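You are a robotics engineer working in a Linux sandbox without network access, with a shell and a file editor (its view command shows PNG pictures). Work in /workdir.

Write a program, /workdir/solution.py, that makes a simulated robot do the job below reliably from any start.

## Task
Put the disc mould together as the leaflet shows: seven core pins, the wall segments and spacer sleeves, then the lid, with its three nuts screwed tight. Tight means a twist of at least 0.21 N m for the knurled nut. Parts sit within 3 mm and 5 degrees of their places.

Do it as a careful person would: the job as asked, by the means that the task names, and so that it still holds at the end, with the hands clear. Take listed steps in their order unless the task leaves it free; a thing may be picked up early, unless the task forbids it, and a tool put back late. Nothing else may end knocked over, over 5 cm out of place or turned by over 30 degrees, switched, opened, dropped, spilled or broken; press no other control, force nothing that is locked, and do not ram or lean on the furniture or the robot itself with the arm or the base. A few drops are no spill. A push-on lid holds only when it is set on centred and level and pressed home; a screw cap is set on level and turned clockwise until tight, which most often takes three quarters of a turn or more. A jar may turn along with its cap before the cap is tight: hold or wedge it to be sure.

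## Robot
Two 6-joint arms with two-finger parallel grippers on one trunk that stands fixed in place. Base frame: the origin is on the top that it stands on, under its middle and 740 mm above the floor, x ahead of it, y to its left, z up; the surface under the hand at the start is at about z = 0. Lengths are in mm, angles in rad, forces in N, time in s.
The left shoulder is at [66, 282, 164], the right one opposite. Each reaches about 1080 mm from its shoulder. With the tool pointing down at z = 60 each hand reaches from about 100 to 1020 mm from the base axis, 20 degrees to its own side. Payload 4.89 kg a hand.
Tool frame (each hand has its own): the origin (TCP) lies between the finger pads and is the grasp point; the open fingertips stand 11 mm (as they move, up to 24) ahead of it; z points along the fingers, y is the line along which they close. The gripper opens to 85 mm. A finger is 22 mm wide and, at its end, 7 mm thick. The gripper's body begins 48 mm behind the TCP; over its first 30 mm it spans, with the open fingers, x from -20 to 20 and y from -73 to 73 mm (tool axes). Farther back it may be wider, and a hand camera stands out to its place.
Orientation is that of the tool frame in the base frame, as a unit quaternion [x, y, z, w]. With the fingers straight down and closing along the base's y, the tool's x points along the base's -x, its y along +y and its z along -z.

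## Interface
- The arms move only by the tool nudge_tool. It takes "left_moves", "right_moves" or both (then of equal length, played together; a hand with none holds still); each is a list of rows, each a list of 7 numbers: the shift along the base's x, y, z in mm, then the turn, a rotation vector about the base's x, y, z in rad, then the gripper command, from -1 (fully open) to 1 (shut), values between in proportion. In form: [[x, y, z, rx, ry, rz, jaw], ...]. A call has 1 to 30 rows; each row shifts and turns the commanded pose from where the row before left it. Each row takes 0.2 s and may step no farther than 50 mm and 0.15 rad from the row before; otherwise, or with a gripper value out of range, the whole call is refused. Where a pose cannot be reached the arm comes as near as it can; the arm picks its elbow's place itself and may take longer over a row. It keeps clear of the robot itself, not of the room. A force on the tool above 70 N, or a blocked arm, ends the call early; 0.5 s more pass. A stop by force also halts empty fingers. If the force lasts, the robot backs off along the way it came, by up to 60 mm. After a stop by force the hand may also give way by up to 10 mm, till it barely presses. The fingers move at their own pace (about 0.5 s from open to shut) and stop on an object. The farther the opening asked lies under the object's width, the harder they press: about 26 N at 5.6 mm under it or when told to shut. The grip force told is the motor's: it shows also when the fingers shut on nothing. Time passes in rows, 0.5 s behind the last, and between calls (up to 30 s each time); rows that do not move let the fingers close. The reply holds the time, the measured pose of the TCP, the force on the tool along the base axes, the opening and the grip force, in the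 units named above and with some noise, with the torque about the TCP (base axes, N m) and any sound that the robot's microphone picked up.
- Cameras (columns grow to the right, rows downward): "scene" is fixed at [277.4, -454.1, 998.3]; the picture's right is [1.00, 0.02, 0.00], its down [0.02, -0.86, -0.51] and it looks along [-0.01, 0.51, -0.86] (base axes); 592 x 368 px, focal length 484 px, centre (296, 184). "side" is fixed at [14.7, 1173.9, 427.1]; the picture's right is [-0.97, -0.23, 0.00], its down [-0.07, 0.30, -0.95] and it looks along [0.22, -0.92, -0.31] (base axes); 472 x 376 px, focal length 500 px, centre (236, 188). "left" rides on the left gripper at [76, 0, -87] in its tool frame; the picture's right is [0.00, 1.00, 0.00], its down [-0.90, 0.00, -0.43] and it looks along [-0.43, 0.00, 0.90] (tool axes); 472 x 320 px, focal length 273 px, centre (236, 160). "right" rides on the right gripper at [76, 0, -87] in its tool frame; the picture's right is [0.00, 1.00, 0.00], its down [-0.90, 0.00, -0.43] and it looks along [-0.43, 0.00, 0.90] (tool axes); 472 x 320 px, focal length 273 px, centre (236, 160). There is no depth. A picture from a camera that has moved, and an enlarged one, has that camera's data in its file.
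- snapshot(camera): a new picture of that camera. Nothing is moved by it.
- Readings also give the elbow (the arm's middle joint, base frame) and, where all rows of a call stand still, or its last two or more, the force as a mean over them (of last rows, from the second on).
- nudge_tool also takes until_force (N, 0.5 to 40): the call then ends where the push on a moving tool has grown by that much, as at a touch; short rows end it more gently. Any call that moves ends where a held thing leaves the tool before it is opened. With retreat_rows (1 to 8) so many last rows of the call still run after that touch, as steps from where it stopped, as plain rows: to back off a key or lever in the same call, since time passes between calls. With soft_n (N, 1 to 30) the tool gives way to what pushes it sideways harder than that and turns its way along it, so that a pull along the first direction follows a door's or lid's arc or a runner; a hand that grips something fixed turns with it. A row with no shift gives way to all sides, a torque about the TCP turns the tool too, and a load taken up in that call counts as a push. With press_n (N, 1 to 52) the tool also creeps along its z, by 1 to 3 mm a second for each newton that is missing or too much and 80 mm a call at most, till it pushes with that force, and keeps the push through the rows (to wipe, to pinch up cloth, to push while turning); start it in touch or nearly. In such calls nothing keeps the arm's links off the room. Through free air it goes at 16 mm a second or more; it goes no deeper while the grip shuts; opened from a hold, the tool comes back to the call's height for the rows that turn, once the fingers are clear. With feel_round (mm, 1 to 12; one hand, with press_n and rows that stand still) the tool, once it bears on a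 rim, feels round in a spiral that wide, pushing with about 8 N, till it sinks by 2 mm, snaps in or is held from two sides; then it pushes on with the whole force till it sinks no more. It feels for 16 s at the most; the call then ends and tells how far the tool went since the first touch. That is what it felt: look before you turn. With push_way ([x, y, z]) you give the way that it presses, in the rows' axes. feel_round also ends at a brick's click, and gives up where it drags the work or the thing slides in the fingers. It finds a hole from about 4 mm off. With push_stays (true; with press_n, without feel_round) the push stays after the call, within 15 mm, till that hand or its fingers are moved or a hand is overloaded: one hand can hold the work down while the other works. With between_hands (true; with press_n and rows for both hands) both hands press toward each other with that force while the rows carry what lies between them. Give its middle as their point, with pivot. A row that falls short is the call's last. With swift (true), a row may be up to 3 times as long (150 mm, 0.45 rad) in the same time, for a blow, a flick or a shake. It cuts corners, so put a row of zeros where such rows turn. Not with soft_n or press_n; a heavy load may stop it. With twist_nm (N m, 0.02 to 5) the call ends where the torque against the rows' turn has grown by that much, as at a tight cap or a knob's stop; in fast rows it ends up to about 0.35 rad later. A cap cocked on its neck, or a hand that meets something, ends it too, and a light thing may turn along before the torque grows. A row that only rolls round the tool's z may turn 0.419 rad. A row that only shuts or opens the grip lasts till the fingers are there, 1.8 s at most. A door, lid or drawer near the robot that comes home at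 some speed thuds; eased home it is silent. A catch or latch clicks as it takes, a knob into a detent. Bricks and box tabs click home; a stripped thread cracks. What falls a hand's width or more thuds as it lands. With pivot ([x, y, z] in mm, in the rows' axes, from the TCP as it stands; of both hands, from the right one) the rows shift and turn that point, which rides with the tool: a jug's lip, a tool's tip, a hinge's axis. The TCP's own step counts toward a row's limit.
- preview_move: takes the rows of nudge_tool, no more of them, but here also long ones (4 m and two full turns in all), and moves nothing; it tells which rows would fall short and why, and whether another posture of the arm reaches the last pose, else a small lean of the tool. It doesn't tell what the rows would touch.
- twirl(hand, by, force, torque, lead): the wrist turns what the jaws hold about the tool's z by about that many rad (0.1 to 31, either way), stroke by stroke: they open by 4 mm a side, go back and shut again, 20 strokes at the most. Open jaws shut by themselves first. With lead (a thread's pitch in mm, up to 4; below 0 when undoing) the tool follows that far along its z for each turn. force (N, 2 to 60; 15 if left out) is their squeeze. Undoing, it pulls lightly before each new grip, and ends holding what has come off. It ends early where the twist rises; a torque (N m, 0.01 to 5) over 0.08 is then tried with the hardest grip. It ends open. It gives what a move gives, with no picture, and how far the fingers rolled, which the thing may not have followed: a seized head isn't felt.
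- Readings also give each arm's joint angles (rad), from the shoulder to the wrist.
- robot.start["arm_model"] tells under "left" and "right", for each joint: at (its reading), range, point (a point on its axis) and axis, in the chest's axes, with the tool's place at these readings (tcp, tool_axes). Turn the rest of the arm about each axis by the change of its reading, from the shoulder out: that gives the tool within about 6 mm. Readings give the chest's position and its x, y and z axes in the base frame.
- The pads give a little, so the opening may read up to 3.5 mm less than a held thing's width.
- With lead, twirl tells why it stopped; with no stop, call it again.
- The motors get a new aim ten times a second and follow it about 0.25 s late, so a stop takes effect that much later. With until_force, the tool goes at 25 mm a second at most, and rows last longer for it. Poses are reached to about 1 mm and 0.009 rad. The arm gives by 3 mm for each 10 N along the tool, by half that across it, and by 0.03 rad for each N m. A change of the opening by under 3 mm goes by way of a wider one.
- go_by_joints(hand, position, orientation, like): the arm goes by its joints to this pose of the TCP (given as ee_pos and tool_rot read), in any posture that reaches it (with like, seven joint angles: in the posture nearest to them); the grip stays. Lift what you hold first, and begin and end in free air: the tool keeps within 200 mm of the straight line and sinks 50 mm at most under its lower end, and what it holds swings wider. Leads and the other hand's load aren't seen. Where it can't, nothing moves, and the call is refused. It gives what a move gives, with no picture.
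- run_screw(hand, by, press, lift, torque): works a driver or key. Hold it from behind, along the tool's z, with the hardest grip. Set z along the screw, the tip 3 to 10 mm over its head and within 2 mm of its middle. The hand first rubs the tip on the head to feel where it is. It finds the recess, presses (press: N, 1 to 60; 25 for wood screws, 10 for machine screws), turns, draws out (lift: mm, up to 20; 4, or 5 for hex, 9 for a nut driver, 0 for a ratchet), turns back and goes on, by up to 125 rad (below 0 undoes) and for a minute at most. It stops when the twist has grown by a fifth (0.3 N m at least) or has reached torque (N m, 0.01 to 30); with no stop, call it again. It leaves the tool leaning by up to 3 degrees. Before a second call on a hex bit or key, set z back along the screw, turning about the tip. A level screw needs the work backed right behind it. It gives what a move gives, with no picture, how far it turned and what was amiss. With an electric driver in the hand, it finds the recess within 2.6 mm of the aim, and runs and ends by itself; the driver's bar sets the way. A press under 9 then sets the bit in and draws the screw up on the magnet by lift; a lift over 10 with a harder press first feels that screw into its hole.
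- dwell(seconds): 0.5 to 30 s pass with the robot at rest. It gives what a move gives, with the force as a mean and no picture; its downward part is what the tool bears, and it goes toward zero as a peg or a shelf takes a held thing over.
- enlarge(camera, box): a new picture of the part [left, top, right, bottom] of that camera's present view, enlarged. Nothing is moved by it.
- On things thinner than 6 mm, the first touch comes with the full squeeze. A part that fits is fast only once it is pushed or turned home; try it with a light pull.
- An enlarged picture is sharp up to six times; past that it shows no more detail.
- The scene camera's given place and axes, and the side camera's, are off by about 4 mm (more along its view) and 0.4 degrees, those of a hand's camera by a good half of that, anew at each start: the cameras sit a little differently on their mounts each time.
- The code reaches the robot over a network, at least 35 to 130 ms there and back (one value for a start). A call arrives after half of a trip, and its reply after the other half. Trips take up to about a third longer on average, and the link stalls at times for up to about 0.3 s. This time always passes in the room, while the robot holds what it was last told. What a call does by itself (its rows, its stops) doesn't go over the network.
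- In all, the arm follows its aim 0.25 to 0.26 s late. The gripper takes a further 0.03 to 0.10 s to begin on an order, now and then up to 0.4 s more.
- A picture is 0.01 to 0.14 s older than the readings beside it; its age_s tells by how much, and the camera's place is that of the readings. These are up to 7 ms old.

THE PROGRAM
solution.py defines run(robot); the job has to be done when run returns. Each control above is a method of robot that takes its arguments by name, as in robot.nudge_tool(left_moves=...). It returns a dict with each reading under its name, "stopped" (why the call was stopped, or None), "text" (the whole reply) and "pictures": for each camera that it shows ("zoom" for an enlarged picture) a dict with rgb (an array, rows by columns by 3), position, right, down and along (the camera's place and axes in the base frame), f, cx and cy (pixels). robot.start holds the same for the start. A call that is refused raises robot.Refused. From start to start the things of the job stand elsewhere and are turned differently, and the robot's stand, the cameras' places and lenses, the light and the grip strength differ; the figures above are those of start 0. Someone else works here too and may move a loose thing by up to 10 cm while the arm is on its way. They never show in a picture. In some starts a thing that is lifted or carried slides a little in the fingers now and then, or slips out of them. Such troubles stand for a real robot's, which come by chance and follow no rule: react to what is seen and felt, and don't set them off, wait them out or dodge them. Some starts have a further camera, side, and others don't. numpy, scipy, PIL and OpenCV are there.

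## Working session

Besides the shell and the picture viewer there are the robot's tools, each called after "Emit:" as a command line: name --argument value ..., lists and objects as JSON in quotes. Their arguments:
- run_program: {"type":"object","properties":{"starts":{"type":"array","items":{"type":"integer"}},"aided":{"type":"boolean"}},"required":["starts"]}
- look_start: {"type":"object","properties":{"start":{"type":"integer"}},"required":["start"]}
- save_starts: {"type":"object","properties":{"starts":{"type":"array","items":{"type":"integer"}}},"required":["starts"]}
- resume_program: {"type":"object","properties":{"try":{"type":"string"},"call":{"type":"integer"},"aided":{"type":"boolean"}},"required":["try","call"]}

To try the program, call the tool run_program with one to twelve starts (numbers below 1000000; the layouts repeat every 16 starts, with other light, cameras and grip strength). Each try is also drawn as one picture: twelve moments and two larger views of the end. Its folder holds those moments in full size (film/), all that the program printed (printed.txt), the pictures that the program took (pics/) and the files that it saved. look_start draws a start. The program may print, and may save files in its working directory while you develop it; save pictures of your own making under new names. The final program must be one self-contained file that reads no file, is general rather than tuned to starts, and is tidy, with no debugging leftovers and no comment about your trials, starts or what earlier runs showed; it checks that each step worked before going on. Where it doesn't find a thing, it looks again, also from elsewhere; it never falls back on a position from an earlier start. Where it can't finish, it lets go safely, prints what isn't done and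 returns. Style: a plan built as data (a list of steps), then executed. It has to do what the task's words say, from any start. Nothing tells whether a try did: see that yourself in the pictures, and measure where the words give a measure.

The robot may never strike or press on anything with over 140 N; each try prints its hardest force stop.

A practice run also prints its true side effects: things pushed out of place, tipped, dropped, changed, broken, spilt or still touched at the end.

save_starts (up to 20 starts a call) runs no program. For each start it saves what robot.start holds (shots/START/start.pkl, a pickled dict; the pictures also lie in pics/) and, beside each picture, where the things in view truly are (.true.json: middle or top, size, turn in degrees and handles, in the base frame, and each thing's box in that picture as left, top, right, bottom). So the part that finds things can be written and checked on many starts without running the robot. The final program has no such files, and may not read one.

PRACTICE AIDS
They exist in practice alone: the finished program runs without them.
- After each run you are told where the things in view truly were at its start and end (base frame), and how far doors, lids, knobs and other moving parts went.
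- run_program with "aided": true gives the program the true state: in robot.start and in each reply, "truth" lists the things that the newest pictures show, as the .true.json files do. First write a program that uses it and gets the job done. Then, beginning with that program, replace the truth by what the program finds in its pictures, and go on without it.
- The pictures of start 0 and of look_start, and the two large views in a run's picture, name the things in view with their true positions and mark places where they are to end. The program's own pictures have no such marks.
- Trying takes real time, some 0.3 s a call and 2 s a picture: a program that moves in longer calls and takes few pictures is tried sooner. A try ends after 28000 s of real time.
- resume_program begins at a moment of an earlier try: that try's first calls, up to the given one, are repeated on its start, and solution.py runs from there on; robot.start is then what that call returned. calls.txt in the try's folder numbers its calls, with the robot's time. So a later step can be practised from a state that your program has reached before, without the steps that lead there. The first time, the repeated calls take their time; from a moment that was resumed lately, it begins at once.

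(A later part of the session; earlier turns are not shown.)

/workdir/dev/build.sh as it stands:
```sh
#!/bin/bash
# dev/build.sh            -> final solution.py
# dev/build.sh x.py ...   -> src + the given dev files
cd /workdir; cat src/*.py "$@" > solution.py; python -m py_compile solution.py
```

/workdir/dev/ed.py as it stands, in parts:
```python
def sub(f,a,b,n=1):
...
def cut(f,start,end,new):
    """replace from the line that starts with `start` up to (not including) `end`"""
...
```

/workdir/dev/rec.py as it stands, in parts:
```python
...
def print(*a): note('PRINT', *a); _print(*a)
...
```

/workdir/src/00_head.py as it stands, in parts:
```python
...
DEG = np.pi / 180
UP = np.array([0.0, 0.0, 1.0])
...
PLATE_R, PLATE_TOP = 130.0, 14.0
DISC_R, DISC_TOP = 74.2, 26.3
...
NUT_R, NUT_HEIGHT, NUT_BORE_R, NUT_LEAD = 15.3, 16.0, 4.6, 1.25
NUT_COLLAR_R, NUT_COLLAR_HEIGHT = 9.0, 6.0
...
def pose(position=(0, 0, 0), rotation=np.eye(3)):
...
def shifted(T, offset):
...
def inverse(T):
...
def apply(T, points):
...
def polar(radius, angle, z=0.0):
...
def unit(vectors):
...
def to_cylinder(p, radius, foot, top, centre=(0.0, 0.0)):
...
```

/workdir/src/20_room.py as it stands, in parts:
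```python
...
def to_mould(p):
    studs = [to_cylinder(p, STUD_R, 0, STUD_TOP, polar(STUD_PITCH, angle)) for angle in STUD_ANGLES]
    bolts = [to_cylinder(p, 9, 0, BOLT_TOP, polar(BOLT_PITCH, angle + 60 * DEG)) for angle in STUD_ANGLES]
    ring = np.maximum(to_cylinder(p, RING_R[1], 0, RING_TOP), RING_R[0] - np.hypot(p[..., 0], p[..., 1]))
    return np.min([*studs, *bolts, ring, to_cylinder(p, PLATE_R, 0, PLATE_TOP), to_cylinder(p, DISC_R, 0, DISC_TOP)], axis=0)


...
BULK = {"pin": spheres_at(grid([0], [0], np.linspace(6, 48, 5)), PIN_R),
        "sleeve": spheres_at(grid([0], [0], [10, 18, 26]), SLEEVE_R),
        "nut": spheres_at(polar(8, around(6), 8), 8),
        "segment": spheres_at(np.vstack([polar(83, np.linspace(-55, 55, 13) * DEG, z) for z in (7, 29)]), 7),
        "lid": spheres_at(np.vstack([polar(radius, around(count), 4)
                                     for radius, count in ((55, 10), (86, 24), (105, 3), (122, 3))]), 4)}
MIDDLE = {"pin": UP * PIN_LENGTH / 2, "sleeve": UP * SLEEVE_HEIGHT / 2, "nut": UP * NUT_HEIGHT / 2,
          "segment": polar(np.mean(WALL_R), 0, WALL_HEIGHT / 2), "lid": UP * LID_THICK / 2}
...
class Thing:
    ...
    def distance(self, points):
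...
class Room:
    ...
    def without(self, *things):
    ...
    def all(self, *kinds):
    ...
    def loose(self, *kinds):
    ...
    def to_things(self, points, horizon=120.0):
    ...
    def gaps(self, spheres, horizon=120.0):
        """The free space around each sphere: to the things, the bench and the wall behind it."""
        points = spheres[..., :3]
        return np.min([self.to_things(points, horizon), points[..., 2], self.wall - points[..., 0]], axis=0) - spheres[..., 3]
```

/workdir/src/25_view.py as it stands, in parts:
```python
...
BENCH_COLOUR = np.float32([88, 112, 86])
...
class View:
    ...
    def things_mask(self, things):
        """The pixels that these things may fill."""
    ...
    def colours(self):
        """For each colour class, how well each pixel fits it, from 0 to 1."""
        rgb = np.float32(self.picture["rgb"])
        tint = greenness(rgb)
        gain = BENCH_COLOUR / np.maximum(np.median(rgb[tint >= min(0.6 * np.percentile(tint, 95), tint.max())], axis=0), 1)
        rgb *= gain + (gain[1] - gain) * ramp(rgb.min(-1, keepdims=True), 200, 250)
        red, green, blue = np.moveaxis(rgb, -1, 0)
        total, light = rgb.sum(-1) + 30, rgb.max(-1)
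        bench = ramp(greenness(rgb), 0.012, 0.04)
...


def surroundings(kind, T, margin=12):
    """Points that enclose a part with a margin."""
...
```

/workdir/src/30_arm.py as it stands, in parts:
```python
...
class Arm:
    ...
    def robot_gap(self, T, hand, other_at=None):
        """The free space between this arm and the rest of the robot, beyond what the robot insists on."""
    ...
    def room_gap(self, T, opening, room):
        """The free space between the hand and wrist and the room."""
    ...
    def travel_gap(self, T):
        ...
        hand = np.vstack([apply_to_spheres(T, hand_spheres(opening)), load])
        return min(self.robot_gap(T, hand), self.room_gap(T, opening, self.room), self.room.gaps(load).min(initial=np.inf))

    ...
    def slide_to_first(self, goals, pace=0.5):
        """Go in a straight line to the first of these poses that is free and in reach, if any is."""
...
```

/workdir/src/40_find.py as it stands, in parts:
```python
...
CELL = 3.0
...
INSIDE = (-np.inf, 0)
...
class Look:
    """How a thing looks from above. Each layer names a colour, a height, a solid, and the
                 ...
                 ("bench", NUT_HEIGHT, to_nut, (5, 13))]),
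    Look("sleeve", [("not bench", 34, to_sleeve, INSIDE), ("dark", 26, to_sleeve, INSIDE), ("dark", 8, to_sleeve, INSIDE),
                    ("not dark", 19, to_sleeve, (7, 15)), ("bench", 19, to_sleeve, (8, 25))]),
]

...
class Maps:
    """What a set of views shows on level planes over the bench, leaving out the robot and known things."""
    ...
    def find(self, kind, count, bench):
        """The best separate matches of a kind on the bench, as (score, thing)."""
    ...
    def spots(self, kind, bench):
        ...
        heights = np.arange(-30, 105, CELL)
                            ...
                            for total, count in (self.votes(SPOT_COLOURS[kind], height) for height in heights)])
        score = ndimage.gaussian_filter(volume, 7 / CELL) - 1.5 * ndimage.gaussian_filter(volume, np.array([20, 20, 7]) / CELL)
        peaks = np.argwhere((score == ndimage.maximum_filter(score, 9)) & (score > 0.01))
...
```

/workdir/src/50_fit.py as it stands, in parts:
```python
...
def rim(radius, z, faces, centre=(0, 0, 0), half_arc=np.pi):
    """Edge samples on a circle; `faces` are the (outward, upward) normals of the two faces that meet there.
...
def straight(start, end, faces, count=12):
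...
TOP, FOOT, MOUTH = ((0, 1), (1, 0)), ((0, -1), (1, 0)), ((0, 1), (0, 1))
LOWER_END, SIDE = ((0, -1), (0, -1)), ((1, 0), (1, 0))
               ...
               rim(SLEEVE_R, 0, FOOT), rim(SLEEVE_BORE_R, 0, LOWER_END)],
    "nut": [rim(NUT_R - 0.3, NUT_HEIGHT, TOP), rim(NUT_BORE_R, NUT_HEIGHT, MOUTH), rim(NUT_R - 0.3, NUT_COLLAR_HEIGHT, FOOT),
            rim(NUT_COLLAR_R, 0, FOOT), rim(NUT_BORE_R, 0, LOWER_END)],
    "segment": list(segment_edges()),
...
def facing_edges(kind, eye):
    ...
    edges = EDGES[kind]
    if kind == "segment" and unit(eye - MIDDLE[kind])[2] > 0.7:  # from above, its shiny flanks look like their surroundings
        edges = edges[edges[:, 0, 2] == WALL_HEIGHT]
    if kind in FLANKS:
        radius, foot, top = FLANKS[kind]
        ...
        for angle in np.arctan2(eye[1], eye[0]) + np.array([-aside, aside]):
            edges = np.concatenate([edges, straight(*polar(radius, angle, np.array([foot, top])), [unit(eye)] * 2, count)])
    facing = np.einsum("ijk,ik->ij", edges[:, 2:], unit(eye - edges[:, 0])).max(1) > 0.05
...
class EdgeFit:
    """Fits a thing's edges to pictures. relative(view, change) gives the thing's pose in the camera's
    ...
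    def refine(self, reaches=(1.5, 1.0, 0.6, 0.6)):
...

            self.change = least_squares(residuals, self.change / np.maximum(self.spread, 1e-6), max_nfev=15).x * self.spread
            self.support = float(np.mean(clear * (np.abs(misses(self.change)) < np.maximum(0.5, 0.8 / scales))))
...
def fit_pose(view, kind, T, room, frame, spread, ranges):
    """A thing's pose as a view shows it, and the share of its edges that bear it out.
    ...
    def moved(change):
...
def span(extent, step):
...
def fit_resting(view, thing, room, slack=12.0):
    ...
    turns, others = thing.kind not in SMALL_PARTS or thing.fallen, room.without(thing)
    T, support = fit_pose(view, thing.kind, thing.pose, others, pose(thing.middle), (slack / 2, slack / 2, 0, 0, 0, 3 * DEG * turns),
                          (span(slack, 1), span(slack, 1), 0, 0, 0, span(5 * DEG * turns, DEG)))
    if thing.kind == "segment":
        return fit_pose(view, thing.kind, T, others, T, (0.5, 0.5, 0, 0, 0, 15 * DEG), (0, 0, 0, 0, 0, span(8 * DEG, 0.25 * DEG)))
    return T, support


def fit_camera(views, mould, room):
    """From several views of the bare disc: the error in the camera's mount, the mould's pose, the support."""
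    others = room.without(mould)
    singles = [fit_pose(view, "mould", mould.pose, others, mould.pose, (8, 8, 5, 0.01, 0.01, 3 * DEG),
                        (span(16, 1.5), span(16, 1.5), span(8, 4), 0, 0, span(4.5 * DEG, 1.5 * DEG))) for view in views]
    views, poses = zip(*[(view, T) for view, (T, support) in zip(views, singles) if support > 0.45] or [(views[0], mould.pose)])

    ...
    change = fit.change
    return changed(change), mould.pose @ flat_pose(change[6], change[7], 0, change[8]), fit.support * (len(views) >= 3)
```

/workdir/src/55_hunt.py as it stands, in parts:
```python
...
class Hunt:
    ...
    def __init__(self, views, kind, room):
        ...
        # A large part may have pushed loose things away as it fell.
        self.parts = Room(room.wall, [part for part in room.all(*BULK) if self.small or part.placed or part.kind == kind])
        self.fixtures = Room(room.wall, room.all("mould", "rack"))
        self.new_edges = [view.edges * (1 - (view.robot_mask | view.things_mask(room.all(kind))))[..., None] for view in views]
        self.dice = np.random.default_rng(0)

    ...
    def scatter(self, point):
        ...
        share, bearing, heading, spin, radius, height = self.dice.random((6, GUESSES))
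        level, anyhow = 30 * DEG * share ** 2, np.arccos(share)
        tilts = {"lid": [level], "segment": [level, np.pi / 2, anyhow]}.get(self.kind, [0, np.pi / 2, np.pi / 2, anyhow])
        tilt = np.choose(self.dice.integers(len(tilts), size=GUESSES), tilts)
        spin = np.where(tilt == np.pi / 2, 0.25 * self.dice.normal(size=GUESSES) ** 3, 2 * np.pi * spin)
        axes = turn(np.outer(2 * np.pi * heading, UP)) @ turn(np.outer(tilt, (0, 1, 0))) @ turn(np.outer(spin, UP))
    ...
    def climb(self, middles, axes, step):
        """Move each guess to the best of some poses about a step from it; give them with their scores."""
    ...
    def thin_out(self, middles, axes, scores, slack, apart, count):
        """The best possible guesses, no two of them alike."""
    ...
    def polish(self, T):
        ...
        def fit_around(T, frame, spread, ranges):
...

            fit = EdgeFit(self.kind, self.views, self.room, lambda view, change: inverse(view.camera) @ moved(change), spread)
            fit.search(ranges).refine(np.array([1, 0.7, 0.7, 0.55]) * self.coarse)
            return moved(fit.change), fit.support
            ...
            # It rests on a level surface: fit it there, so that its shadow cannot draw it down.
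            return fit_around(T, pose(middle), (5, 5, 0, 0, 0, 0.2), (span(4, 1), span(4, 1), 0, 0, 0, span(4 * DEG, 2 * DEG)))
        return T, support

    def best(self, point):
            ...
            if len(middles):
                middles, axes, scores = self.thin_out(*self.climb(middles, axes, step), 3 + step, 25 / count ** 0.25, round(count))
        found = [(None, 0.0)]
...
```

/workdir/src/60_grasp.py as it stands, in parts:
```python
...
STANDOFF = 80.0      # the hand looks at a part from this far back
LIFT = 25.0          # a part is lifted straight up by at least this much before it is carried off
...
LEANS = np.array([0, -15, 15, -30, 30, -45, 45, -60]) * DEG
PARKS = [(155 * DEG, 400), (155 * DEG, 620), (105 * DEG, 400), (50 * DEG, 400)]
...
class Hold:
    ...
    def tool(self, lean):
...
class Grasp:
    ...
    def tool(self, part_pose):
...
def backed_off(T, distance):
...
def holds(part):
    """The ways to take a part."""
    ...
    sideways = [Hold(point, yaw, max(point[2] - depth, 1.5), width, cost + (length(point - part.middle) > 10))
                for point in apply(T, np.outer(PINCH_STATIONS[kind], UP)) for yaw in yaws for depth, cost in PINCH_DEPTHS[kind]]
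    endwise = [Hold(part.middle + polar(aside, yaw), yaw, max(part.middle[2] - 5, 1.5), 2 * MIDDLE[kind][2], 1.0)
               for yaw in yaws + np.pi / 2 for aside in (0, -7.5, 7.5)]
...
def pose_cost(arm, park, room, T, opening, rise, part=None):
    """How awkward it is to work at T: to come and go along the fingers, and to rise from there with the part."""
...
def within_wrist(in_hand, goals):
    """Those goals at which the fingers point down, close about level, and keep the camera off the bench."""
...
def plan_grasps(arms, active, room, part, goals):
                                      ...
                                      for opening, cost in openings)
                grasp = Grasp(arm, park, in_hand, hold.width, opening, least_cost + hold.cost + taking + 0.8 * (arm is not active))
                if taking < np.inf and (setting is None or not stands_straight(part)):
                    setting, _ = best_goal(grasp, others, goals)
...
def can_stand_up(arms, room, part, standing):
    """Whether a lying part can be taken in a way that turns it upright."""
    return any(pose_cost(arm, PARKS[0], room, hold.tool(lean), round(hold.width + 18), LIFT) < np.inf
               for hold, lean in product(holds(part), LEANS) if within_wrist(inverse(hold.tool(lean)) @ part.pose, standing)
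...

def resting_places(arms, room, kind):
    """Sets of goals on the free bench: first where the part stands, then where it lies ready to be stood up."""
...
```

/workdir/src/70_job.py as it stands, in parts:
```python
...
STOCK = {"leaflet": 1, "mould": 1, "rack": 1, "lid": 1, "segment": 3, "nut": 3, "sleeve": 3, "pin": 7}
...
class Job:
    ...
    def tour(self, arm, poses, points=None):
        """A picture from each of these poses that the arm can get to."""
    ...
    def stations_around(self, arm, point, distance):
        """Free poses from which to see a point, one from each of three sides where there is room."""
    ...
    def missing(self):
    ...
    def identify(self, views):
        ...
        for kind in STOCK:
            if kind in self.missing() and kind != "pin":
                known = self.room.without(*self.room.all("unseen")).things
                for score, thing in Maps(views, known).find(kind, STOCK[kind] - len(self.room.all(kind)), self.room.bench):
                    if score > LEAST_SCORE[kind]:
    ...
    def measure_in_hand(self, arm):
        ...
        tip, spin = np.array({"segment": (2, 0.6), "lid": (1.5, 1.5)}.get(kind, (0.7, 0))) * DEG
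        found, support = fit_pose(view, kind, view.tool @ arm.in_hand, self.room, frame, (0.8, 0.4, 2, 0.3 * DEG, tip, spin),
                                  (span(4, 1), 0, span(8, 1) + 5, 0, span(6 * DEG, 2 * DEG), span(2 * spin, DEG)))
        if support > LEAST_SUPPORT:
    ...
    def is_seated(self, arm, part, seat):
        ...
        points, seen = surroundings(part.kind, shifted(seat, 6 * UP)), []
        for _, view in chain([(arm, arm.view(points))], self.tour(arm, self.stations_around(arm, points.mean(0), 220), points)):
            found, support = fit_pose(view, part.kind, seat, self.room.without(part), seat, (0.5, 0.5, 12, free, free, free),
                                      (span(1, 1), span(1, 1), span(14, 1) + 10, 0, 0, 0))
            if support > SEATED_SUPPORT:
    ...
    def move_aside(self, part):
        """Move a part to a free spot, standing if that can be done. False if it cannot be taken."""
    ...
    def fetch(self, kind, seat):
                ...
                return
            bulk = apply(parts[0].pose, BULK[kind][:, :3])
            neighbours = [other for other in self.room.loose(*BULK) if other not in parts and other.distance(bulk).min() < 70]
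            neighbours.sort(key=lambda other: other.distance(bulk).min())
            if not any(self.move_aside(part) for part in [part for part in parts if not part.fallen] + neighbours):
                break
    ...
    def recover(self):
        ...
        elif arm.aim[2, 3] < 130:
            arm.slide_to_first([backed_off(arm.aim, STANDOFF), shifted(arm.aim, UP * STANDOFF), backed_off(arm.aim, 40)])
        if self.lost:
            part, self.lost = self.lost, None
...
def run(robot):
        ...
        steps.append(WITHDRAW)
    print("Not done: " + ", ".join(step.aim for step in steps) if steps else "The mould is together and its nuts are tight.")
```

```bash
cd /workdir/dev; python - <<'EOF'
from ed import *
sub('20_room.py','''    return np.min([*studs, *bolts, ring, to_cylinder(p, PLATE_R, 0, PLATE_TOP), to_cylinder(p, DISC_R, 0, DISC_TOP)], axis=0)''',
'''    plate, disc = to_cylinder(p, PLATE_R, 0, PLATE_TOP), to_cylinder(p, DISC_R, 0, DISC_TOP)
    return np.min([*studs, *bolts, ring, plate, disc], axis=0)''')
sub('20_room.py','''        points = spheres[..., :3]
        return np.min([self.to_things(points, horizon), points[..., 2], self.wall - points[..., 0]], axis=0) - spheres[..., 3]''',
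'''        points, radii = spheres[..., :3], spheres[..., 3]
        return np.min([self.to_things(points, horizon), points[..., 2], self.wall - points[..., 0]], axis=0) - radii''')
sub('25_view.py','''        gain = BENCH_COLOUR / np.maximum(np.median(rgb[tint >= min(0.6 * np.percentile(tint, 95), tint.max())], axis=0), 1)''',
'''        greenest = rgb[tint >= min(0.6 * np.percentile(tint, 95), tint.max())]
        gain = BENCH_COLOUR / np.maximum(np.median(greenest, axis=0), 1)''')
sub('30_arm.py','''        return min(self.robot_gap(T, hand), self.room_gap(T, opening, self.room), self.room.gaps(load).min(initial=np.inf))''',
'''        return min(self.robot_gap(T, hand), self.room_gap(T, opening, self.room), *self.room.gaps(load))''')
sub('40_find.py','''    Look("sleeve", [("not bench", 34, to_sleeve, INSIDE), ("dark", 26, to_sleeve, INSIDE), ("dark", 8, to_sleeve, INSIDE),
                    ("not dark", 19, to_sleeve, (7, 15)), ("bench", 19, to_sleeve, (8, 25))]),''',
'''    Look("sleeve", [("not bench", 34, to_sleeve, INSIDE), ("dark", 26, to_sleeve, INSIDE),
                    ("dark", 8, to_sleeve, INSIDE), ("not dark", 19, to_sleeve, (7, 15)),
                    ("bench", 19, to_sleeve, (8, 25))]),''')
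sub('40_find.py','''        score = ndimage.gaussian_filter(volume, 7 / CELL) - 1.5 * ndimage.gaussian_filter(volume, np.array([20, 20, 7]) / CELL)''',
'''        patch, background = (ndimage.gaussian_filter(volume, np.array([size, size, 7]) / CELL) for size in (7, 20))
        score = patch - 1.5 * background''')
sub('50_fit.py','''    "nut": [rim(NUT_R - 0.3, NUT_HEIGHT, TOP), rim(NUT_BORE_R, NUT_HEIGHT, MOUTH), rim(NUT_R - 0.3, NUT_COLLAR_HEIGHT, FOOT),
            rim(NUT_COLLAR_R, 0, FOOT), rim(NUT_BORE_R, 0, LOWER_END)],''',
'''    "nut": [rim(NUT_R - 0.3, NUT_HEIGHT, TOP), rim(NUT_BORE_R, NUT_HEIGHT, MOUTH),
            rim(NUT_R - 0.3, NUT_COLLAR_HEIGHT, FOOT), rim(NUT_COLLAR_R, 0, FOOT), rim(NUT_BORE_R, 0, LOWER_END)],''')
sub('50_fit.py','''    if kind == "segment" and unit(eye - MIDDLE[kind])[2] > 0.7:  # from above, its shiny flanks look like their surroundings
''','''    if kind == "segment" and unit(eye - MIDDLE[kind])[2] > 0.7:
        # From above, its shiny flanks look like their surroundings.
''')
sub('50_fit.py','''            edges = np.concatenate([edges, straight(*polar(radius, angle, np.array([foot, top])), [unit(eye)] * 2, count)])''',
'''            flank = straight(*polar(radius, angle, np.array([foot, top])), [unit(eye)] * 2, count)
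            edges = np.concatenate([edges, flank])''')
sub('50_fit.py','''            self.change = least_squares(residuals, self.change / np.maximum(self.spread, 1e-6), max_nfev=15).x * self.spread''',
'''            start = self.change / np.maximum(self.spread, 1e-6)
            self.change = least_squares(residuals, start, max_nfev=15).x * self.spread''')
cut('50_fit.py','    T, support = fit_pose(view, thing.kind, thing.pose, others','def fit_camera','''    T, support = fit_pose(view, thing.kind, thing.pose, others, pose(thing.middle),
                          (slack / 2, slack / 2, 0, 0, 0, 3 * DEG * turns),
                          (span(slack, 1), span(slack, 1), 0, 0, 0, span(5 * DEG * turns, DEG)))
    if thing.kind == "segment":
        return fit_pose(view, thing.kind, T, others, T, (0.5, 0.5, 0, 0, 0, 15 * DEG),
                        (0, 0, 0, 0, 0, span(8 * DEG, 0.25 * DEG)))
    return T, support


''')
sub('50_fit.py','''    views, poses = zip(*[(view, T) for view, (T, support) in zip(views, singles) if support > 0.45] or [(views[0], mould.pose)])''',
'''    clear = [(view, T) for view, (T, support) in zip(views, singles) if support > 0.45]
    if len(clear) < 3:
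        return np.eye(4), mould.pose, 0.0
    views, poses = zip(*clear)''')
sub('50_fit.py','change[8]), fit.support * (len(views) >= 3)','change[8]), fit.support')
cut('55_hunt.py','        self.parts = Room(room.wall','        self.dice =','''        steady = [part for part in room.all(*BULK) if self.small or part.placed or part.kind == kind]
        self.parts, self.fixtures = Room(room.wall, steady), Room(room.wall, room.all("mould", "rack"))
        self.new_edges = [view.edges * (1 - (view.robot_mask | view.things_mask(room.all(kind))))[..., None]
                          for view in views]
''')
sub('55_hunt.py','''        level, anyhow = 30 * DEG * share ** 2, np.arccos(share)
        tilts = {"lid": [level], "segment": [level, np.pi / 2, anyhow]}.get(self.kind, [0, np.pi / 2, np.pi / 2, anyhow])''',
'''        level, lying, anyhow = 30 * DEG * share ** 2, np.pi / 2, np.arccos(share)
        tilts = {"lid": [level], "segment": [level, lying, anyhow]}.get(self.kind, [0, lying, lying, anyhow])''')
sub('55_hunt.py','np.where(tilt == np.pi / 2,','np.where(tilt == lying,')
sub('55_hunt.py','''            fit = EdgeFit(self.kind, self.views, self.room, lambda view, change: inverse(view.camera) @ moved(change), spread)''',
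'''            fit = EdgeFit(self.kind, self.views, self.room,
                          lambda view, change: inverse(view.camera) @ moved(change), spread)''')
sub('55_hunt.py','''(5, 5, 0, 0, 0, 0.2), (span(4, 1)''','''(5, 5, 0, 0, 0, 0.2),
                              (span(4, 1)''')
sub('55_hunt.py','''                middles, axes, scores = self.thin_out(*self.climb(middles, axes, step), 3 + step, 25 / count ** 0.25, round(count))''',
'''                climbed = self.climb(middles, axes, step)
                middles, axes, scores = self.thin_out(*climbed, 3 + step, 25 / count ** 0.25, round(count))''')
sub('60_grasp.py','''PINCH_STATIONS[kind], UP)) for yaw in yaws for depth''','''PINCH_STATIONS[kind], UP))
                for yaw in yaws for depth''')
sub('60_grasp.py','''                grasp = Grasp(arm, park, in_hand, hold.width, opening, least_cost + hold.cost + taking + 0.8 * (arm is not active))''',
'''                grasp = Grasp(arm, park, in_hand, hold.width, opening,
                              least_cost + hold.cost + taking + 0.8 * (arm is not active))''')
cut('60_grasp.py','    return any(pose_cost(arm, PARKS[0], room, hold.tool','def resting_places','''    tools = [(hold.tool(lean), round(hold.width + 18)) for hold, lean in product(holds(part), LEANS)]
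    return any(pose_cost(arm, PARKS[0], room, T, opening, LIFT) < np.inf
               for T, opening in tools if within_wrist(inverse(T) @ part.pose, standing) for arm in arms)


''')
sub('70_job.py','''            if kind in self.missing() and kind != "pin":
                known = self.room.without(*self.room.all("unseen")).things
                for score, thing in Maps(views, known).find(kind, STOCK[kind] - len(self.room.all(kind)), self.room.bench):''',
'''            if kind in self.missing() and kind != "pin":
                maps = Maps(views, self.room.without(*self.room.all("unseen")).things)
                for score, thing in maps.find(kind, STOCK[kind] - len(self.room.all(kind)), self.room.bench):''')
sub('70_job.py','''self.room, frame, (0.8, 0.4,''','''self.room, frame,
                                  (0.8, 0.4,''')
sub('70_job.py','''        for _, view in chain([(arm, arm.view(points))], self.tour(arm, self.stations_around(arm, points.mean(0), 220), points)):
            found, support = fit_pose(view, part.kind, seat, self.room.without(part), seat, (0.5, 0.5, 12, free, free, free),
                                      (span(1, 1)''','''        more_views = self.tour(arm, self.stations_around(arm, points.mean(0), 220), points)
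        for _, view in chain([(arm, arm.view(points))], more_views):
            found, support = fit_pose(view, part.kind, seat, self.room.without(part), seat,
                                      (0.5, 0.5, 12, free, free, free),
                                      (span(1, 1)''')
cut('70_job.py','            bulk = apply(parts[0].pose','            if not any(self.move_aside(part) for part in [part','''            gaps = {other: other.distance(apply(parts[0].pose, BULK[kind][:, :3])).min()
                    for other in self.room.loose(*BULK) if other not in parts}
            neighbours = sorted((other for other in gaps if gaps[other] < 70), key=gaps.get)
''')
sub('70_job.py','''            arm.slide_to_first([backed_off(arm.aim, STANDOFF), shifted(arm.aim, UP * STANDOFF), backed_off(arm.aim, 40)])''',
'''            arm.slide_to_first([backed_off(arm.aim, STANDOFF), shifted(arm.aim, UP * STANDOFF),
                                backed_off(arm.aim, 40)])''')
sub('70_job.py','''    print("Not done: " + ", ".join(step.aim for step in steps) if steps else "The mould is together and its nuts are tight.")''',
'''    if steps:
        print("Not done: " + ", ".join(step.aim for step in steps))
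    else:
        print("The mould is together and its nuts are tight.")''')
EOF
cd ..; for f in src/*.py; do awk -v f=$f 'length>120{print f":"NR": "$0}' $f; done; dev/build.sh; sleep 420; cat /tmp/h0.txt /tmp/h1.txt | wc -l
```

```text
40
```

```bash
sleep 400; cat /tmp/h0.txt /tmp/h1.txt | sort | awk '{printf "%s %s %s %s %s| ", $1,$2,$3,$4,($4~/^e/?$5:"")}'; pgrep -f h3.py | wc -l
```

```text
nut F 0.21 14_9#152 | nut F 0.38 14_10#80 | nut F 0.39 14_12#85 | nut T 0.55 e0.5 t90/90| nut T 0.59 e1.5 t180/180| nut T 0.61 e1.0 t90/90| nut T 0.62 e0.1 t180/180| nut T 0.64 e0.7 t180/180| nut T 0.66 e0.8 t180/180| nut T 0.67 e0.7 t180/180| nut T 0.70 e1.1 t180/180| nut T 0.78 e0.5 t0/0| nut T 0.78 e0.9 t0/0| nut T 0.79 e1.2 t0/0| nut T 0.80 e0.9 t0/0| nut T 0.82 e1.6 t0/0| pin F 0.22 19_1#125 | pin F 0.25 19_1#79 | pin T 0.33 MISS | pin T 0.55 e0.6 t90/90| pin T 0.57 e0.3 t0/0| pin T 0.59 e0.5 t0/0| pin T 0.59 e0.8 t90/90| pin T 0.60 e0.6 t90/90| pin T 0.60 e0.6 t90/90| pin T 0.60 e0.8 t90/90| pin T 0.61 e0.4 t90/90| pin T 0.61 e1.0 t0/0| pin T 0.62 e0.8 t90/90| pin T 0.62 e1.2 t0/0| pin T 0.63 e0.3 t90/90| pin T 0.63 e0.8 t0/0| pin T 0.63 e0.9 t90/90| pin T 0.64 e0.5 t90/90| pin T 0.64 e0.8 t90/90| pin T 0.65 e0.7 t90/90| pin T 0.65 e0.8 t90/90| pin T 0.65 e1.0 t0/0| pin T 0.65 e1.0 t0/0| pin T 0.66 e0.8 t0/0| pin T 0.66 e1.1 t0/0| pin T 0.67 e0.6 t90/90| pin T 0.69 e0.2 t90/90| pin T 0.69 e0.8 t90/90| sle F 0.26 14_7#73 | sle F 0.26 14_9#71 | sle F 0.29 14_1#60 | sle F 0.54 e1.0 t90/90| sle F 0.55 e1.1 t90/90| sle F 0.64 e1.1 t90/90| sle T 0.54 e1.2 t90/90| sle T 0.55 e1.2 t90/90| sle T 0.58 e1.0 t90/90| sle T 0.60 e1.1 t90/90| sle T 0.60 e1.2 t90/90| sle T 0.61 e1.3 t90/90| sle T 0.62 e1.1 t90/90| sle T 0.62 e1.1 t90/90| sle T 0.62 e1.3 t90/90| sle T 0.63 e1.2 t90/90|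 sle T 0.65 e1.1 t90/90| sle T 0.65 e1.3 t90/90| sle T 0.67 e1.2 t90/90| sle T 0.69 e1.2 t0/0| sle T 0.70 e1.1 t90/90| sle T 0.71 e1.5 t90/90| sle T 0.74 e1.2 t90/90| sle T 0.74 e1.4 t90/90| sle T 0.76 e1.1 t90/90| sle T 0.78 e1.2 t90/90| sle T 0.88 e0.8 t0/0| sle T 0.88 e1.3 t0/180| sle T 0.90 e0.1 t0/0| sle T 0.91 e0.7 t0/0| sle T 0.91 e0.9 t0/180| 2
```

```bash
cd /workdir; sleep 100; cat /tmp/h0.txt /tmp/h1.txt | grep -E '^(seg|lid)' | cut -c1-40; pkill -f h3.py; dev/build.sh; cp solution.py old/solution_v4.py; cp -r src old/src_v4; wc -l solution.py; cd dev;  OMP_NUM_THREADS=1 timeout 45 python g2.py nut
```

```text
2009 solution.py
```

```bash
cd /workdir; ls; wc -l solution.py; cd dev; (OMP_NUM_THREADS=1 timeout 500 python g2.py nut 2>&1 | tail -20)
```

```text
__pycache__
dev
old
pics
runs
shots
solution.py
src
start0
2009 solution.py
3 [214. 301.  25.] 0.26 65 s; sim 24
3 [321. 321.  25.] 0.38 34 s; sim 72
3 [129. 255.  25.] 0.23 32 s; sim 109
2 [ 93. 303.  25.] 0.3 15 s; sim 224
3 [ 48. 627.  25.] 0.36 19 s; sim 255
2 [-18. 303.  25.] 0.29 12 s; sim 279
3 [336.   275.94  25.  ] 0.24 18 s; sim 299
3 [291. 198.  25.] 0.25 36 s; sim 317
3 [381. 198.  25.] 0.23 42 s; sim 334
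3 [426.   275.94  25.  ] 0.24 40 s; sim 352
3 [336.   120.06  25.  ] 0.23 40 s; sim 370
3 [471. 198.  25.] 0.24 37 s; sim 387
3 [426.   120.06  25.  ] 0.25 32 s; sim 405
```

```bash
cd /workdir; sed -n 1,420p solution.py
```

```text
"""Assemble the disc mould: core pins, wall segments, spacer sleeves, lid, knurled nuts.

Lengths are in mm and angles in rad; a pose is a 4 x 4 matrix in the base frame.
A part's own frame has its origin in the middle of its foot and z along its axis;
for a wall segment the origin is the centre of its arc and x points to its middle.
"""
from contextlib import suppress
from dataclasses import dataclass, field, replace
from functools import cached_property, lru_cache
from itertools import chain, islice, product
from typing import NamedTuple

import cv2
import numpy as np
from scipy import fft, ndimage
from scipy.optimize import least_squares
from scipy.spatial.transform import Rotation

DEG = np.pi / 180
UP = np.array([0.0, 0.0, 1.0])

# The mould's base, in a frame whose x points from its middle to a stud.
PLATE_R, PLATE_TOP = 130.0, 14.0
DISC_R, DISC_TOP = 74.2, 26.3
RING_R, RING_TOP = (91.0, 97.0), 22.0
HOLE_PITCH, HOLE_R, HOLE_FLOOR = 38.0, 6.8, 4.0
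HOLE_ANGLES = np.arange(30, 390, 60) * DEG
STUD_PITCH, STUD_R, STUD_TOP = 113.0, 4.0, 74.0
STUD_ANGLES = np.array([0, 120, 240]) * DEG
BOLT_PITCH, BOLT_TOP = 115.0, 19.0

# The parts.
PIN_R, PIN_LENGTH, PIN_FLAT_R, PIN_TAPER = 5.9, 54.0, 3.9, 3.0
WALL_R, WALL_HEIGHT, WALL_HALF_ARC = (76.0, 90.0), 36.0, 59.3 * DEG
SLEEVE_R, SLEEVE_HEIGHT, SLEEVE_BORE_R = 9.8, 36.0, 5.4
LID_R, LID_THICK, EAR_R, EAR_HOLE_R, LID_HOLE_R = 89.7, 6.0, 13.5, 5.1, 6.8
KNOB_R, KNOB_TOP = 18.5, 38.0
NUT_R, NUT_HEIGHT, NUT_BORE_R, NUT_LEAD = 15.3, 16.0, 4.6, 1.25
NUT_COLLAR_R, NUT_COLLAR_HEIGHT = 9.0, 6.0
GRIP_WIDTH = {"pin": 12.0, "segment": 15.0, "sleeve": 20.0, "lid": 37.3, "nut": 30.2}
SMALL_PARTS, TWO_ENDED = ("pin", "sleeve", "nut"), ("pin", "sleeve", "segment")
LID_SEAT = PLATE_TOP + WALL_HEIGHT
NUT_SEAT = LID_SEAT + LID_THICK
NUT_ON_THREAD = 64.5

# The pin rack and the leaflet's stand.
RACK_HALF, RACK_TOP, RACK_PITCH, RACK_FLOOR = (135.0, 19.5), 20.0, 38.0, 5.0
RACK_TABS = (157.0, 11.0)
LEAFLET_HALF_WIDTH, LEAFLET_DEPTH, LEAFLET_TOP = 211.0, 193.0, 265.0


class Trouble(Exception):
    """Something did not go as planned; the step may be tried again."""


class NoWay(Trouble):
    """The arm cannot get there; nothing has moved."""


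class Lost(Trouble):
    """A part is not where it should be."""

    def __init__(self, part, how):
        super().__init__(f"a {part.kind} {how}")
        self.part = part


class Gone(Trouble):
    """A part is nowhere on the bench; another try is of no use."""


# ---------------------------------------------------------------- geometry

def pose(position=(0, 0, 0), rotation=np.eye(3)):
    T = np.eye(4)
    T[:3, :3], T[:3, 3] = rotation, position
    return T


def turn(vector):
    return Rotation.from_rotvec(vector).as_matrix()


def flat_pose(x, y, z=0.0, yaw=0.0):
    return pose((x, y, z), turn(UP * yaw))


def shifted(T, offset):
    return pose(T[:3, 3] + offset, T[:3, :3])


def inverse(T):
    return pose(-T[:3, :3].T @ T[:3, 3], T[:3, :3].T)


def apply(T, points):
    return np.asarray(points, float) @ T[:3, :3].T + T[:3, 3]


def apply_to_spheres(T, spheres):
    return np.c_[apply(T, spheres[:, :3]), spheres[:, 3]]


def spheres_at(points, radius):
    return np.c_[points, np.full(len(points), radius)]


def between(A, B, share):
    return pose(A[:3, 3] + share * (B[:3, 3] - A[:3, 3]), turn(share * turn_between(A, B)) @ A[:3, :3])


def turn_between(A, B):
    """The rotation vector, in base axes, that takes pose A's axes to pose B's."""
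    return Rotation.from_matrix(B[:3, :3] @ A[:3, :3].T).as_rotvec()


def yaw_of(T):
    return np.arctan2(T[1, 0], T[0, 0])


def tilt_of(T):
    return np.arccos(np.clip(T[2, 2], -1, 1))


def heading_of(T):
    """The direction in which a pose's z leans."""
    return np.arctan2(T[1, 2], T[0, 2])


def wrap(angle, period=2 * np.pi):
    return (angle + period / 2) % period - period / 2


def polar(radius, angle, z=0.0):
    angle = np.asarray(angle, float)
    return np.stack(np.broadcast_arrays(radius * np.cos(angle), radius * np.sin(angle), z), -1)


def around(count):
    return np.arange(count) * 2 * np.pi / count


def length(vectors):
    return np.linalg.norm(vectors, axis=-1)


def unit(vectors):
    return vectors / np.maximum(length(vectors), 1e-9)[..., None]


def grid(xs, ys, zs):
    return np.stack(np.meshgrid(xs, ys, zs, indexing="ij"), -1).reshape(-1, 3)


def tool_down(yaw=0.0, lean=0.0):
    """Tool axes with the fingers down; a positive lean points them away from the camera."""
    return turn(UP * yaw) @ turn((0, -lean, 0)) @ np.diag([-1.0, 1.0, -1.0])


def from_outside(*gaps):
    """Signed distance to a solid, from the signed distances to its mutually square faces."""
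    gaps = np.stack(np.broadcast_arrays(*gaps), -1)
    return length(np.maximum(gaps, 0)) + np.minimum(gaps.max(-1), 0)


def to_cylinder(p, radius, foot, top, centre=(0.0, 0.0)):
    across = np.hypot(p[..., 0] - centre[0], p[..., 1] - centre[1])
    return from_outside(across - radius, np.maximum(foot - p[..., 2], p[..., 2] - top))


def to_box(p, low, high):
    return from_outside(*(np.maximum(low[i] - p[..., i], p[..., i] - high[i]) for i in range(3)))


def to_capsule(p, start, end, radius):
    axis = end - start
    share = np.clip((p - start) @ axis / max(axis @ axis, 1e-9), 0, 1)
    return length(p - start - share[..., None] * axis) - radius


# ---------------------------------------------------------------- the robot's shape

UPPER_ARM, FOREARM, WRIST_LINK, WRIST_TO_TCP = 425.0, 392.0, 100.0, 242.0
SHOULDER_OFFSET, ELBOW_OFFSET, WRIST_OFFSET = 138.0, 7.0, 134.0
FULL_OPENING = 85.0
BEARING_LIMIT, ROLL_LIMIT = 166 * DEG, 170 * DEG
CAMERA_MOUNT = pose((75.55, 0, -87.6), np.array([[0, -0.9022, -0.4313], [1, 0, 0], [0, -0.4313, 0.9022]]))
HAND_CAPSULES = [((0, 0, -170), (0, 0, -80), 50.0), ((0, -45, -45), (0, 45, -45), 35.0),
                 ((0, -42, 0), (0, 42, 0), 20.0), ((0, 0, -110), (81, 0, -98), 30.0)]
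TRUNK = [(np.array([0.0, 0.0, 0.0]), np.array([0.0, 0.0, 30.0]), 48.0),
         (np.array([25.0, 0.0, 90.0]), np.array([-100.0, 0.0, 90.0]), 38.0),
         (np.array([-10.0, 0.0, 100.0]), np.array([-150.0, 0.0, 850.0]), 25.0)]


def finger_reach(opening):
    """How far the fingertips stand ahead of the TCP."""
    return 24 - 57 + np.sqrt(57 ** 2 - (opening / 2 - 6) ** 2)


@lru_cache(maxsize=None)
def hand_spheres(opening):
    """Gripper and camera as spheres in the tool frame: rows of x, y, z, radius."""
    half, tip = opening / 2, finger_reach(opening)
    groups = []
    for side in (-1, 1):
        groups += [(grid([-9, 0, 9], side * (half + np.array([2, 5])), tip - np.array([2, 9, 16, 26, 36])), 2),
                   (grid([-7, 7], [side * (half + 9)], [tip - 22, tip - 30]), 5),
                   (grid([-7, 7], [side * (half + 14)], [tip - 40]), 7),
                   (grid([-9, 9], [side * (half + 20)], [tip - 54]), 11),
                   (grid([-8, 8], [side * (37 + half * 0.55)], [-68, -85]), 13)]
    groups += [(grid([0], [-18, 18], [-68]), 20),
               (grid([0], [0], [-105, -135, -165]), 44),
               (grid([-38], [-9, 9], [-95, -116]), 17),
               (grid([55], [0], [-112]), 18),
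               (grid([81], [-9, 9], [-98]), 22)]
    return np.vstack([spheres_at(points, radius) for points, radius in groups])


class Kinematics:
    """Closed-form model of one arm in its elbow-up posture.

    A stance is (bearing of the arm's plane, radius of the wrist in it, height of the TCP,
    pitch, sideways lean, roll). Straight lines between stances keep within the joints' ranges.
    """

    def __init__(self, foot, shoulder_height):
        self.foot = np.array([foot[0], foot[1], 0.0])
        self.hub = self.foot + UP * shoulder_height
        self.side = -np.sign(foot[1])

    def stance(self, T):
        axis = T[:3, 2]
        wrist = T[:3, 3] - WRIST_TO_TCP * axis - self.foot
        radius = np.sqrt(max(wrist[0] ** 2 + wrist[1] ** 2 - WRIST_OFFSET ** 2, 0.0))
        bearing = wrap(np.arctan2(wrist[1], wrist[0]) - np.arctan2(self.side * WRIST_OFFSET, radius))
        outward, sideways = polar(1, [bearing, bearing + np.pi / 2])
        pitch = np.arctan2(axis @ outward, -axis[2])
        lean = np.arcsin(np.clip(axis @ sideways, -1, 1))
        back = -np.cos(pitch) * outward - np.sin(pitch) * UP
        roll = np.arctan2(np.cross(axis, back) @ T[:3, 0], back @ T[:3, 0])
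        return np.array([bearing, radius, T[2, 3], pitch, lean, roll])

    def tool(self, stance):
        bearing, radius, height, pitch, lean, roll = stance
        outward, sideways = polar(1, [bearing, bearing + np.pi / 2])
        back = -np.cos(pitch) * outward - np.sin(pitch) * UP
        axis = np.cos(lean) * (np.sin(pitch) * outward - np.cos(pitch) * UP) + np.sin(lean) * sideways
        x = np.cos(roll) * back + np.sin(roll) * np.cross(axis, back)
        position = self.foot + radius * outward + self.side * WRIST_OFFSET * sideways + WRIST_TO_TCP * axis
        position[2] = height
        return pose(position, np.array([x, np.cross(axis, x), axis]).T)

    def links(self, T, strict=True):
        """Capsules from the foot to the flange; if strict, None where the joints cannot take the pose."""
        bearing, radius, _, pitch, _, roll = self.stance(T)
        outward, sideways = polar(1, [bearing, bearing + np.pi / 2])
        sideways = sideways * self.side
        wrist = T[:3, 3] - WRIST_TO_TCP * T[:3, 2]
        knuckle = wrist - WRIST_LINK * (np.cos(pitch) * outward + np.sin(pitch) * UP)
        out, rise = (knuckle - self.hub) @ outward, knuckle[2] - self.hub[2]
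        span = np.hypot(out, rise)
        bend = (UPPER_ARM ** 2 + span ** 2 - FOREARM ** 2) / (2 * UPPER_ARM * span)
        slope = np.arctan2(rise, out) + np.arccos(np.clip(bend, -1, 1))
        if strict and not (abs(bearing) < BEARING_LIMIT and abs(roll) < ROLL_LIMIT and radius > 60
                           and 130 < span < UPPER_ARM + FOREARM - 8 and -15 * DEG < slope < 178 * DEG):
            return None
        shoulder = self.hub + SHOULDER_OFFSET * sideways
        elbow = self.hub + UPPER_ARM * (np.cos(slope) * outward + np.sin(slope) * UP)
        forearm_end = knuckle - (WRIST_OFFSET - ELBOW_OFFSET) * sideways
        return [(self.foot, self.foot + 10 * UP, 76.0),
                (self.foot, self.hub + 15 * UP, 62.0),
                (self.hub, shoulder + 15 * sideways, 62.0),
                (shoulder, elbow + SHOULDER_OFFSET * sideways, 56.0),
                (elbow + (SHOULDER_OFFSET + 15) * sideways, elbow, 62.0),
                (elbow + ELBOW_OFFSET * sideways, forearm_end, 42.0),
                (forearm_end - 15 * sideways, knuckle, 44.0),
                (knuckle - 0.15 * (wrist - knuckle), wrist, 44.0),
                (wrist - 15 * T[:3, 2], wrist + 70 * T[:3, 2], 44.0)]


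def capsule_spheres(capsules, count=5):
    return np.vstack([spheres_at(np.linspace(a, b, count), radius) for a, b, radius in capsules])


def to_capsules(p, capsules):
    return np.min([to_capsule(p, *capsule) for capsule in capsules], axis=0)


def own_clearance(links, held):
    """The least gap between the outer end of an arm (spheres `held`) and its own inner links."""
    wrist = capsule_spheres(links[6:], 3)
    outer = np.vstack([held, wrist])
    return min((to_capsules(outer[:, :3], links[:4]) - outer[:, 3]).min(),
               (to_capsule(held[:, :3], *links[5]) - held[:, 3]).min())



# ---------------------------------------------------------------- the things on the bench

def to_pin(p):
    return to_cylinder(p, PIN_R, 0, PIN_LENGTH)


def to_sleeve(p):
    return to_cylinder(p, SLEEVE_R, 0, SLEEVE_HEIGHT)


def to_nut(p):
    return np.minimum(to_cylinder(p, NUT_R, NUT_COLLAR_HEIGHT, NUT_HEIGHT), to_cylinder(p, NUT_COLLAR_R, 0, NUT_HEIGHT))


def to_segment(p):
    radius, angle = np.hypot(p[..., 0], p[..., 1]), np.abs(np.arctan2(p[..., 1], p[..., 0]))
    return from_outside(np.maximum(WALL_R[0] - radius, radius - WALL_R[1]),
                        np.maximum(-p[..., 2], p[..., 2] - WALL_HEIGHT),
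                        radius * np.sin(np.clip(angle - WALL_HALF_ARC, -np.pi / 2, np.pi / 2)))


def to_lid(p):
    ears = [to_cylinder(p, EAR_R, 0, LID_THICK, polar(radius, angle))
            for angle in STUD_ANGLES for radius in (STUD_PITCH - EAR_R, STUD_PITCH)]
    return np.min(ears + [to_cylinder(p, LID_R, 0, LID_THICK), to_cylinder(p, KNOB_R, 0, KNOB_TOP)], axis=0)


def to_mould(p):
    studs = [to_cylinder(p, STUD_R, 0, STUD_TOP, polar(STUD_PITCH, angle)) for angle in STUD_ANGLES]
    bolts = [to_cylinder(p, 9, 0, BOLT_TOP, polar(BOLT_PITCH, angle + 60 * DEG)) for angle in STUD_ANGLES]
    ring = np.maximum(to_cylinder(p, RING_R[1], 0, RING_TOP), RING_R[0] - np.hypot(p[..., 0], p[..., 1]))
    plate, disc = to_cylinder(p, PLATE_R, 0, PLATE_TOP), to_cylinder(p, DISC_R, 0, DISC_TOP)
    return np.min([*studs, *bolts, ring, plate, disc], axis=0)


def to_rack_tabs(p):
    return to_box(np.abs(p), (RACK_HALF[0], -RACK_TABS[1], 0), (*RACK_TABS, 10))


def to_rack(p):
    return np.minimum(to_rack_tabs(p), to_box(p, (-RACK_HALF[0], -RACK_HALF[1], 0), (*RACK_HALF, RACK_TOP)))


def to_leaflet(p):
    """The leaning board and all under it; the origin is the middle of its front edge, x points back."""
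    slope = p @ unit(np.array([-LEAFLET_TOP, 0, LEAFLET_DEPTH])) - 6
    return np.maximum(slope, to_box(p, (-6, -LEAFLET_HALF_WIDTH, 0), (LEAFLET_DEPTH, LEAFLET_HALF_WIDTH, LEAFLET_TOP)))


def to_unseen(p):
    """Stands for whatever may be on the bench until it has been looked at."""
    return p[..., 2] - LEAFLET_TOP


# For each kind: the signed distance to it, and how far it extends from its origin.
SOLIDS = {"pin": (to_pin, 55), "sleeve": (to_sleeve, 38), "nut": (to_nut, 23), "segment": (to_segment, 97),
          "lid": (to_lid, 128), "mould": (to_mould, 140), "rack": (to_rack, 160), "rack tabs": (to_rack_tabs, 160),
          "leaflet": (to_leaflet, 390), "unseen": (to_unseen, np.inf)}

# Spheres that stand for a part while it is carried.
BULK = {"pin": spheres_at(grid([0], [0], np.linspace(6, 48, 5)), PIN_R),
        "sleeve": spheres_at(grid([0], [0], [10, 18, 26]), SLEEVE_R),
        "nut": spheres_at(polar(8, around(6), 8), 8),
        "segment": spheres_at(np.vstack([polar(83, np.linspace(-55, 55, 13) * DEG, z) for z in (7, 29)]), 7),
        "lid": spheres_at(np.vstack([polar(radius, around(count), 4)
                                     for radius, count in ((55, 10), (86, 24), (105, 3), (122, 3))]), 4)}


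MIDDLE = {"pin": UP * PIN_LENGTH / 2, "sleeve": UP * SLEEVE_HEIGHT / 2, "nut": UP * NUT_HEIGHT / 2,
          "segment": polar(np.mean(WALL_R), 0, WALL_HEIGHT / 2), "lid": UP * LID_THICK / 2}


def lying_pose(kind, middle, heading, tilt, spin=0.0):
    """The pose of a part that has its middle at a point and leans toward a heading."""
    return pose(middle, turn(UP * heading) @ turn((0, tilt, 0)) @ turn(UP * spin)) @ pose(-MIDDLE[kind])


def overturn(kind):
    """The change of a part's pose that swaps its ends."""
    return pose(2 * MIDDLE[kind] * UP, turn((np.pi, 0, 0)))


def middle_height(kind, tilt):
    """How high a part's middle is when it rests on the bench."""
    return MIDDLE[kind][2] * abs(np.cos(tilt)) + GRIP_WIDTH[kind] / 2 * np.sin(tilt)


def settled(kind, T, room):
    """A part's measured pose, made straight and put on what is under it where it nearly is.
    Both ends of a pin, sleeve or segment are alike; the lower one counts as its foot."""
    if kind in TWO_ENDED and T[2, 2] < 0:
        T = T @ overturn(kind)
    middle, heading, tilt = apply(T, MIDDLE[kind]), heading_of(T), tilt_of(T)
    if kind not in SMALL_PARTS:
        return flat_pose(*T[:2, 3], 0, yaw_of(T)) if tilt < 3 * DEG and middle[2] < MIDDLE[kind][2] + 6 else T
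    askew = wrap(tilt, np.pi / 2)
    if abs(askew) < (3 if kind == "pin" and tilt < 1 else 10) * DEG:
        tilt -= askew
    resting = room.floor_under(middle) + middle_height(kind, tilt)
    middle[2] = resting if abs(middle[2] - resting) < 3.5 else max(middle[2], middle_height(kind, tilt))
    return lying_pose(kind, middle, heading, tilt)


@dataclass(eq=False)
class Thing:
    kind: str
    pose: np.ndarray
    placed: bool = False
    just_found: bool = False
    bound: bool = False

    @property
    def middle(self):
        return apply(self.pose, MIDDLE.get(self.kind, 5 * UP))

    @property
    def fallen(self):
        return tilt_of(self.pose) > 20 * DEG

    def distance(self, points):
        return SOLIDS[self.kind][0](apply(inverse(self.pose), points))
```

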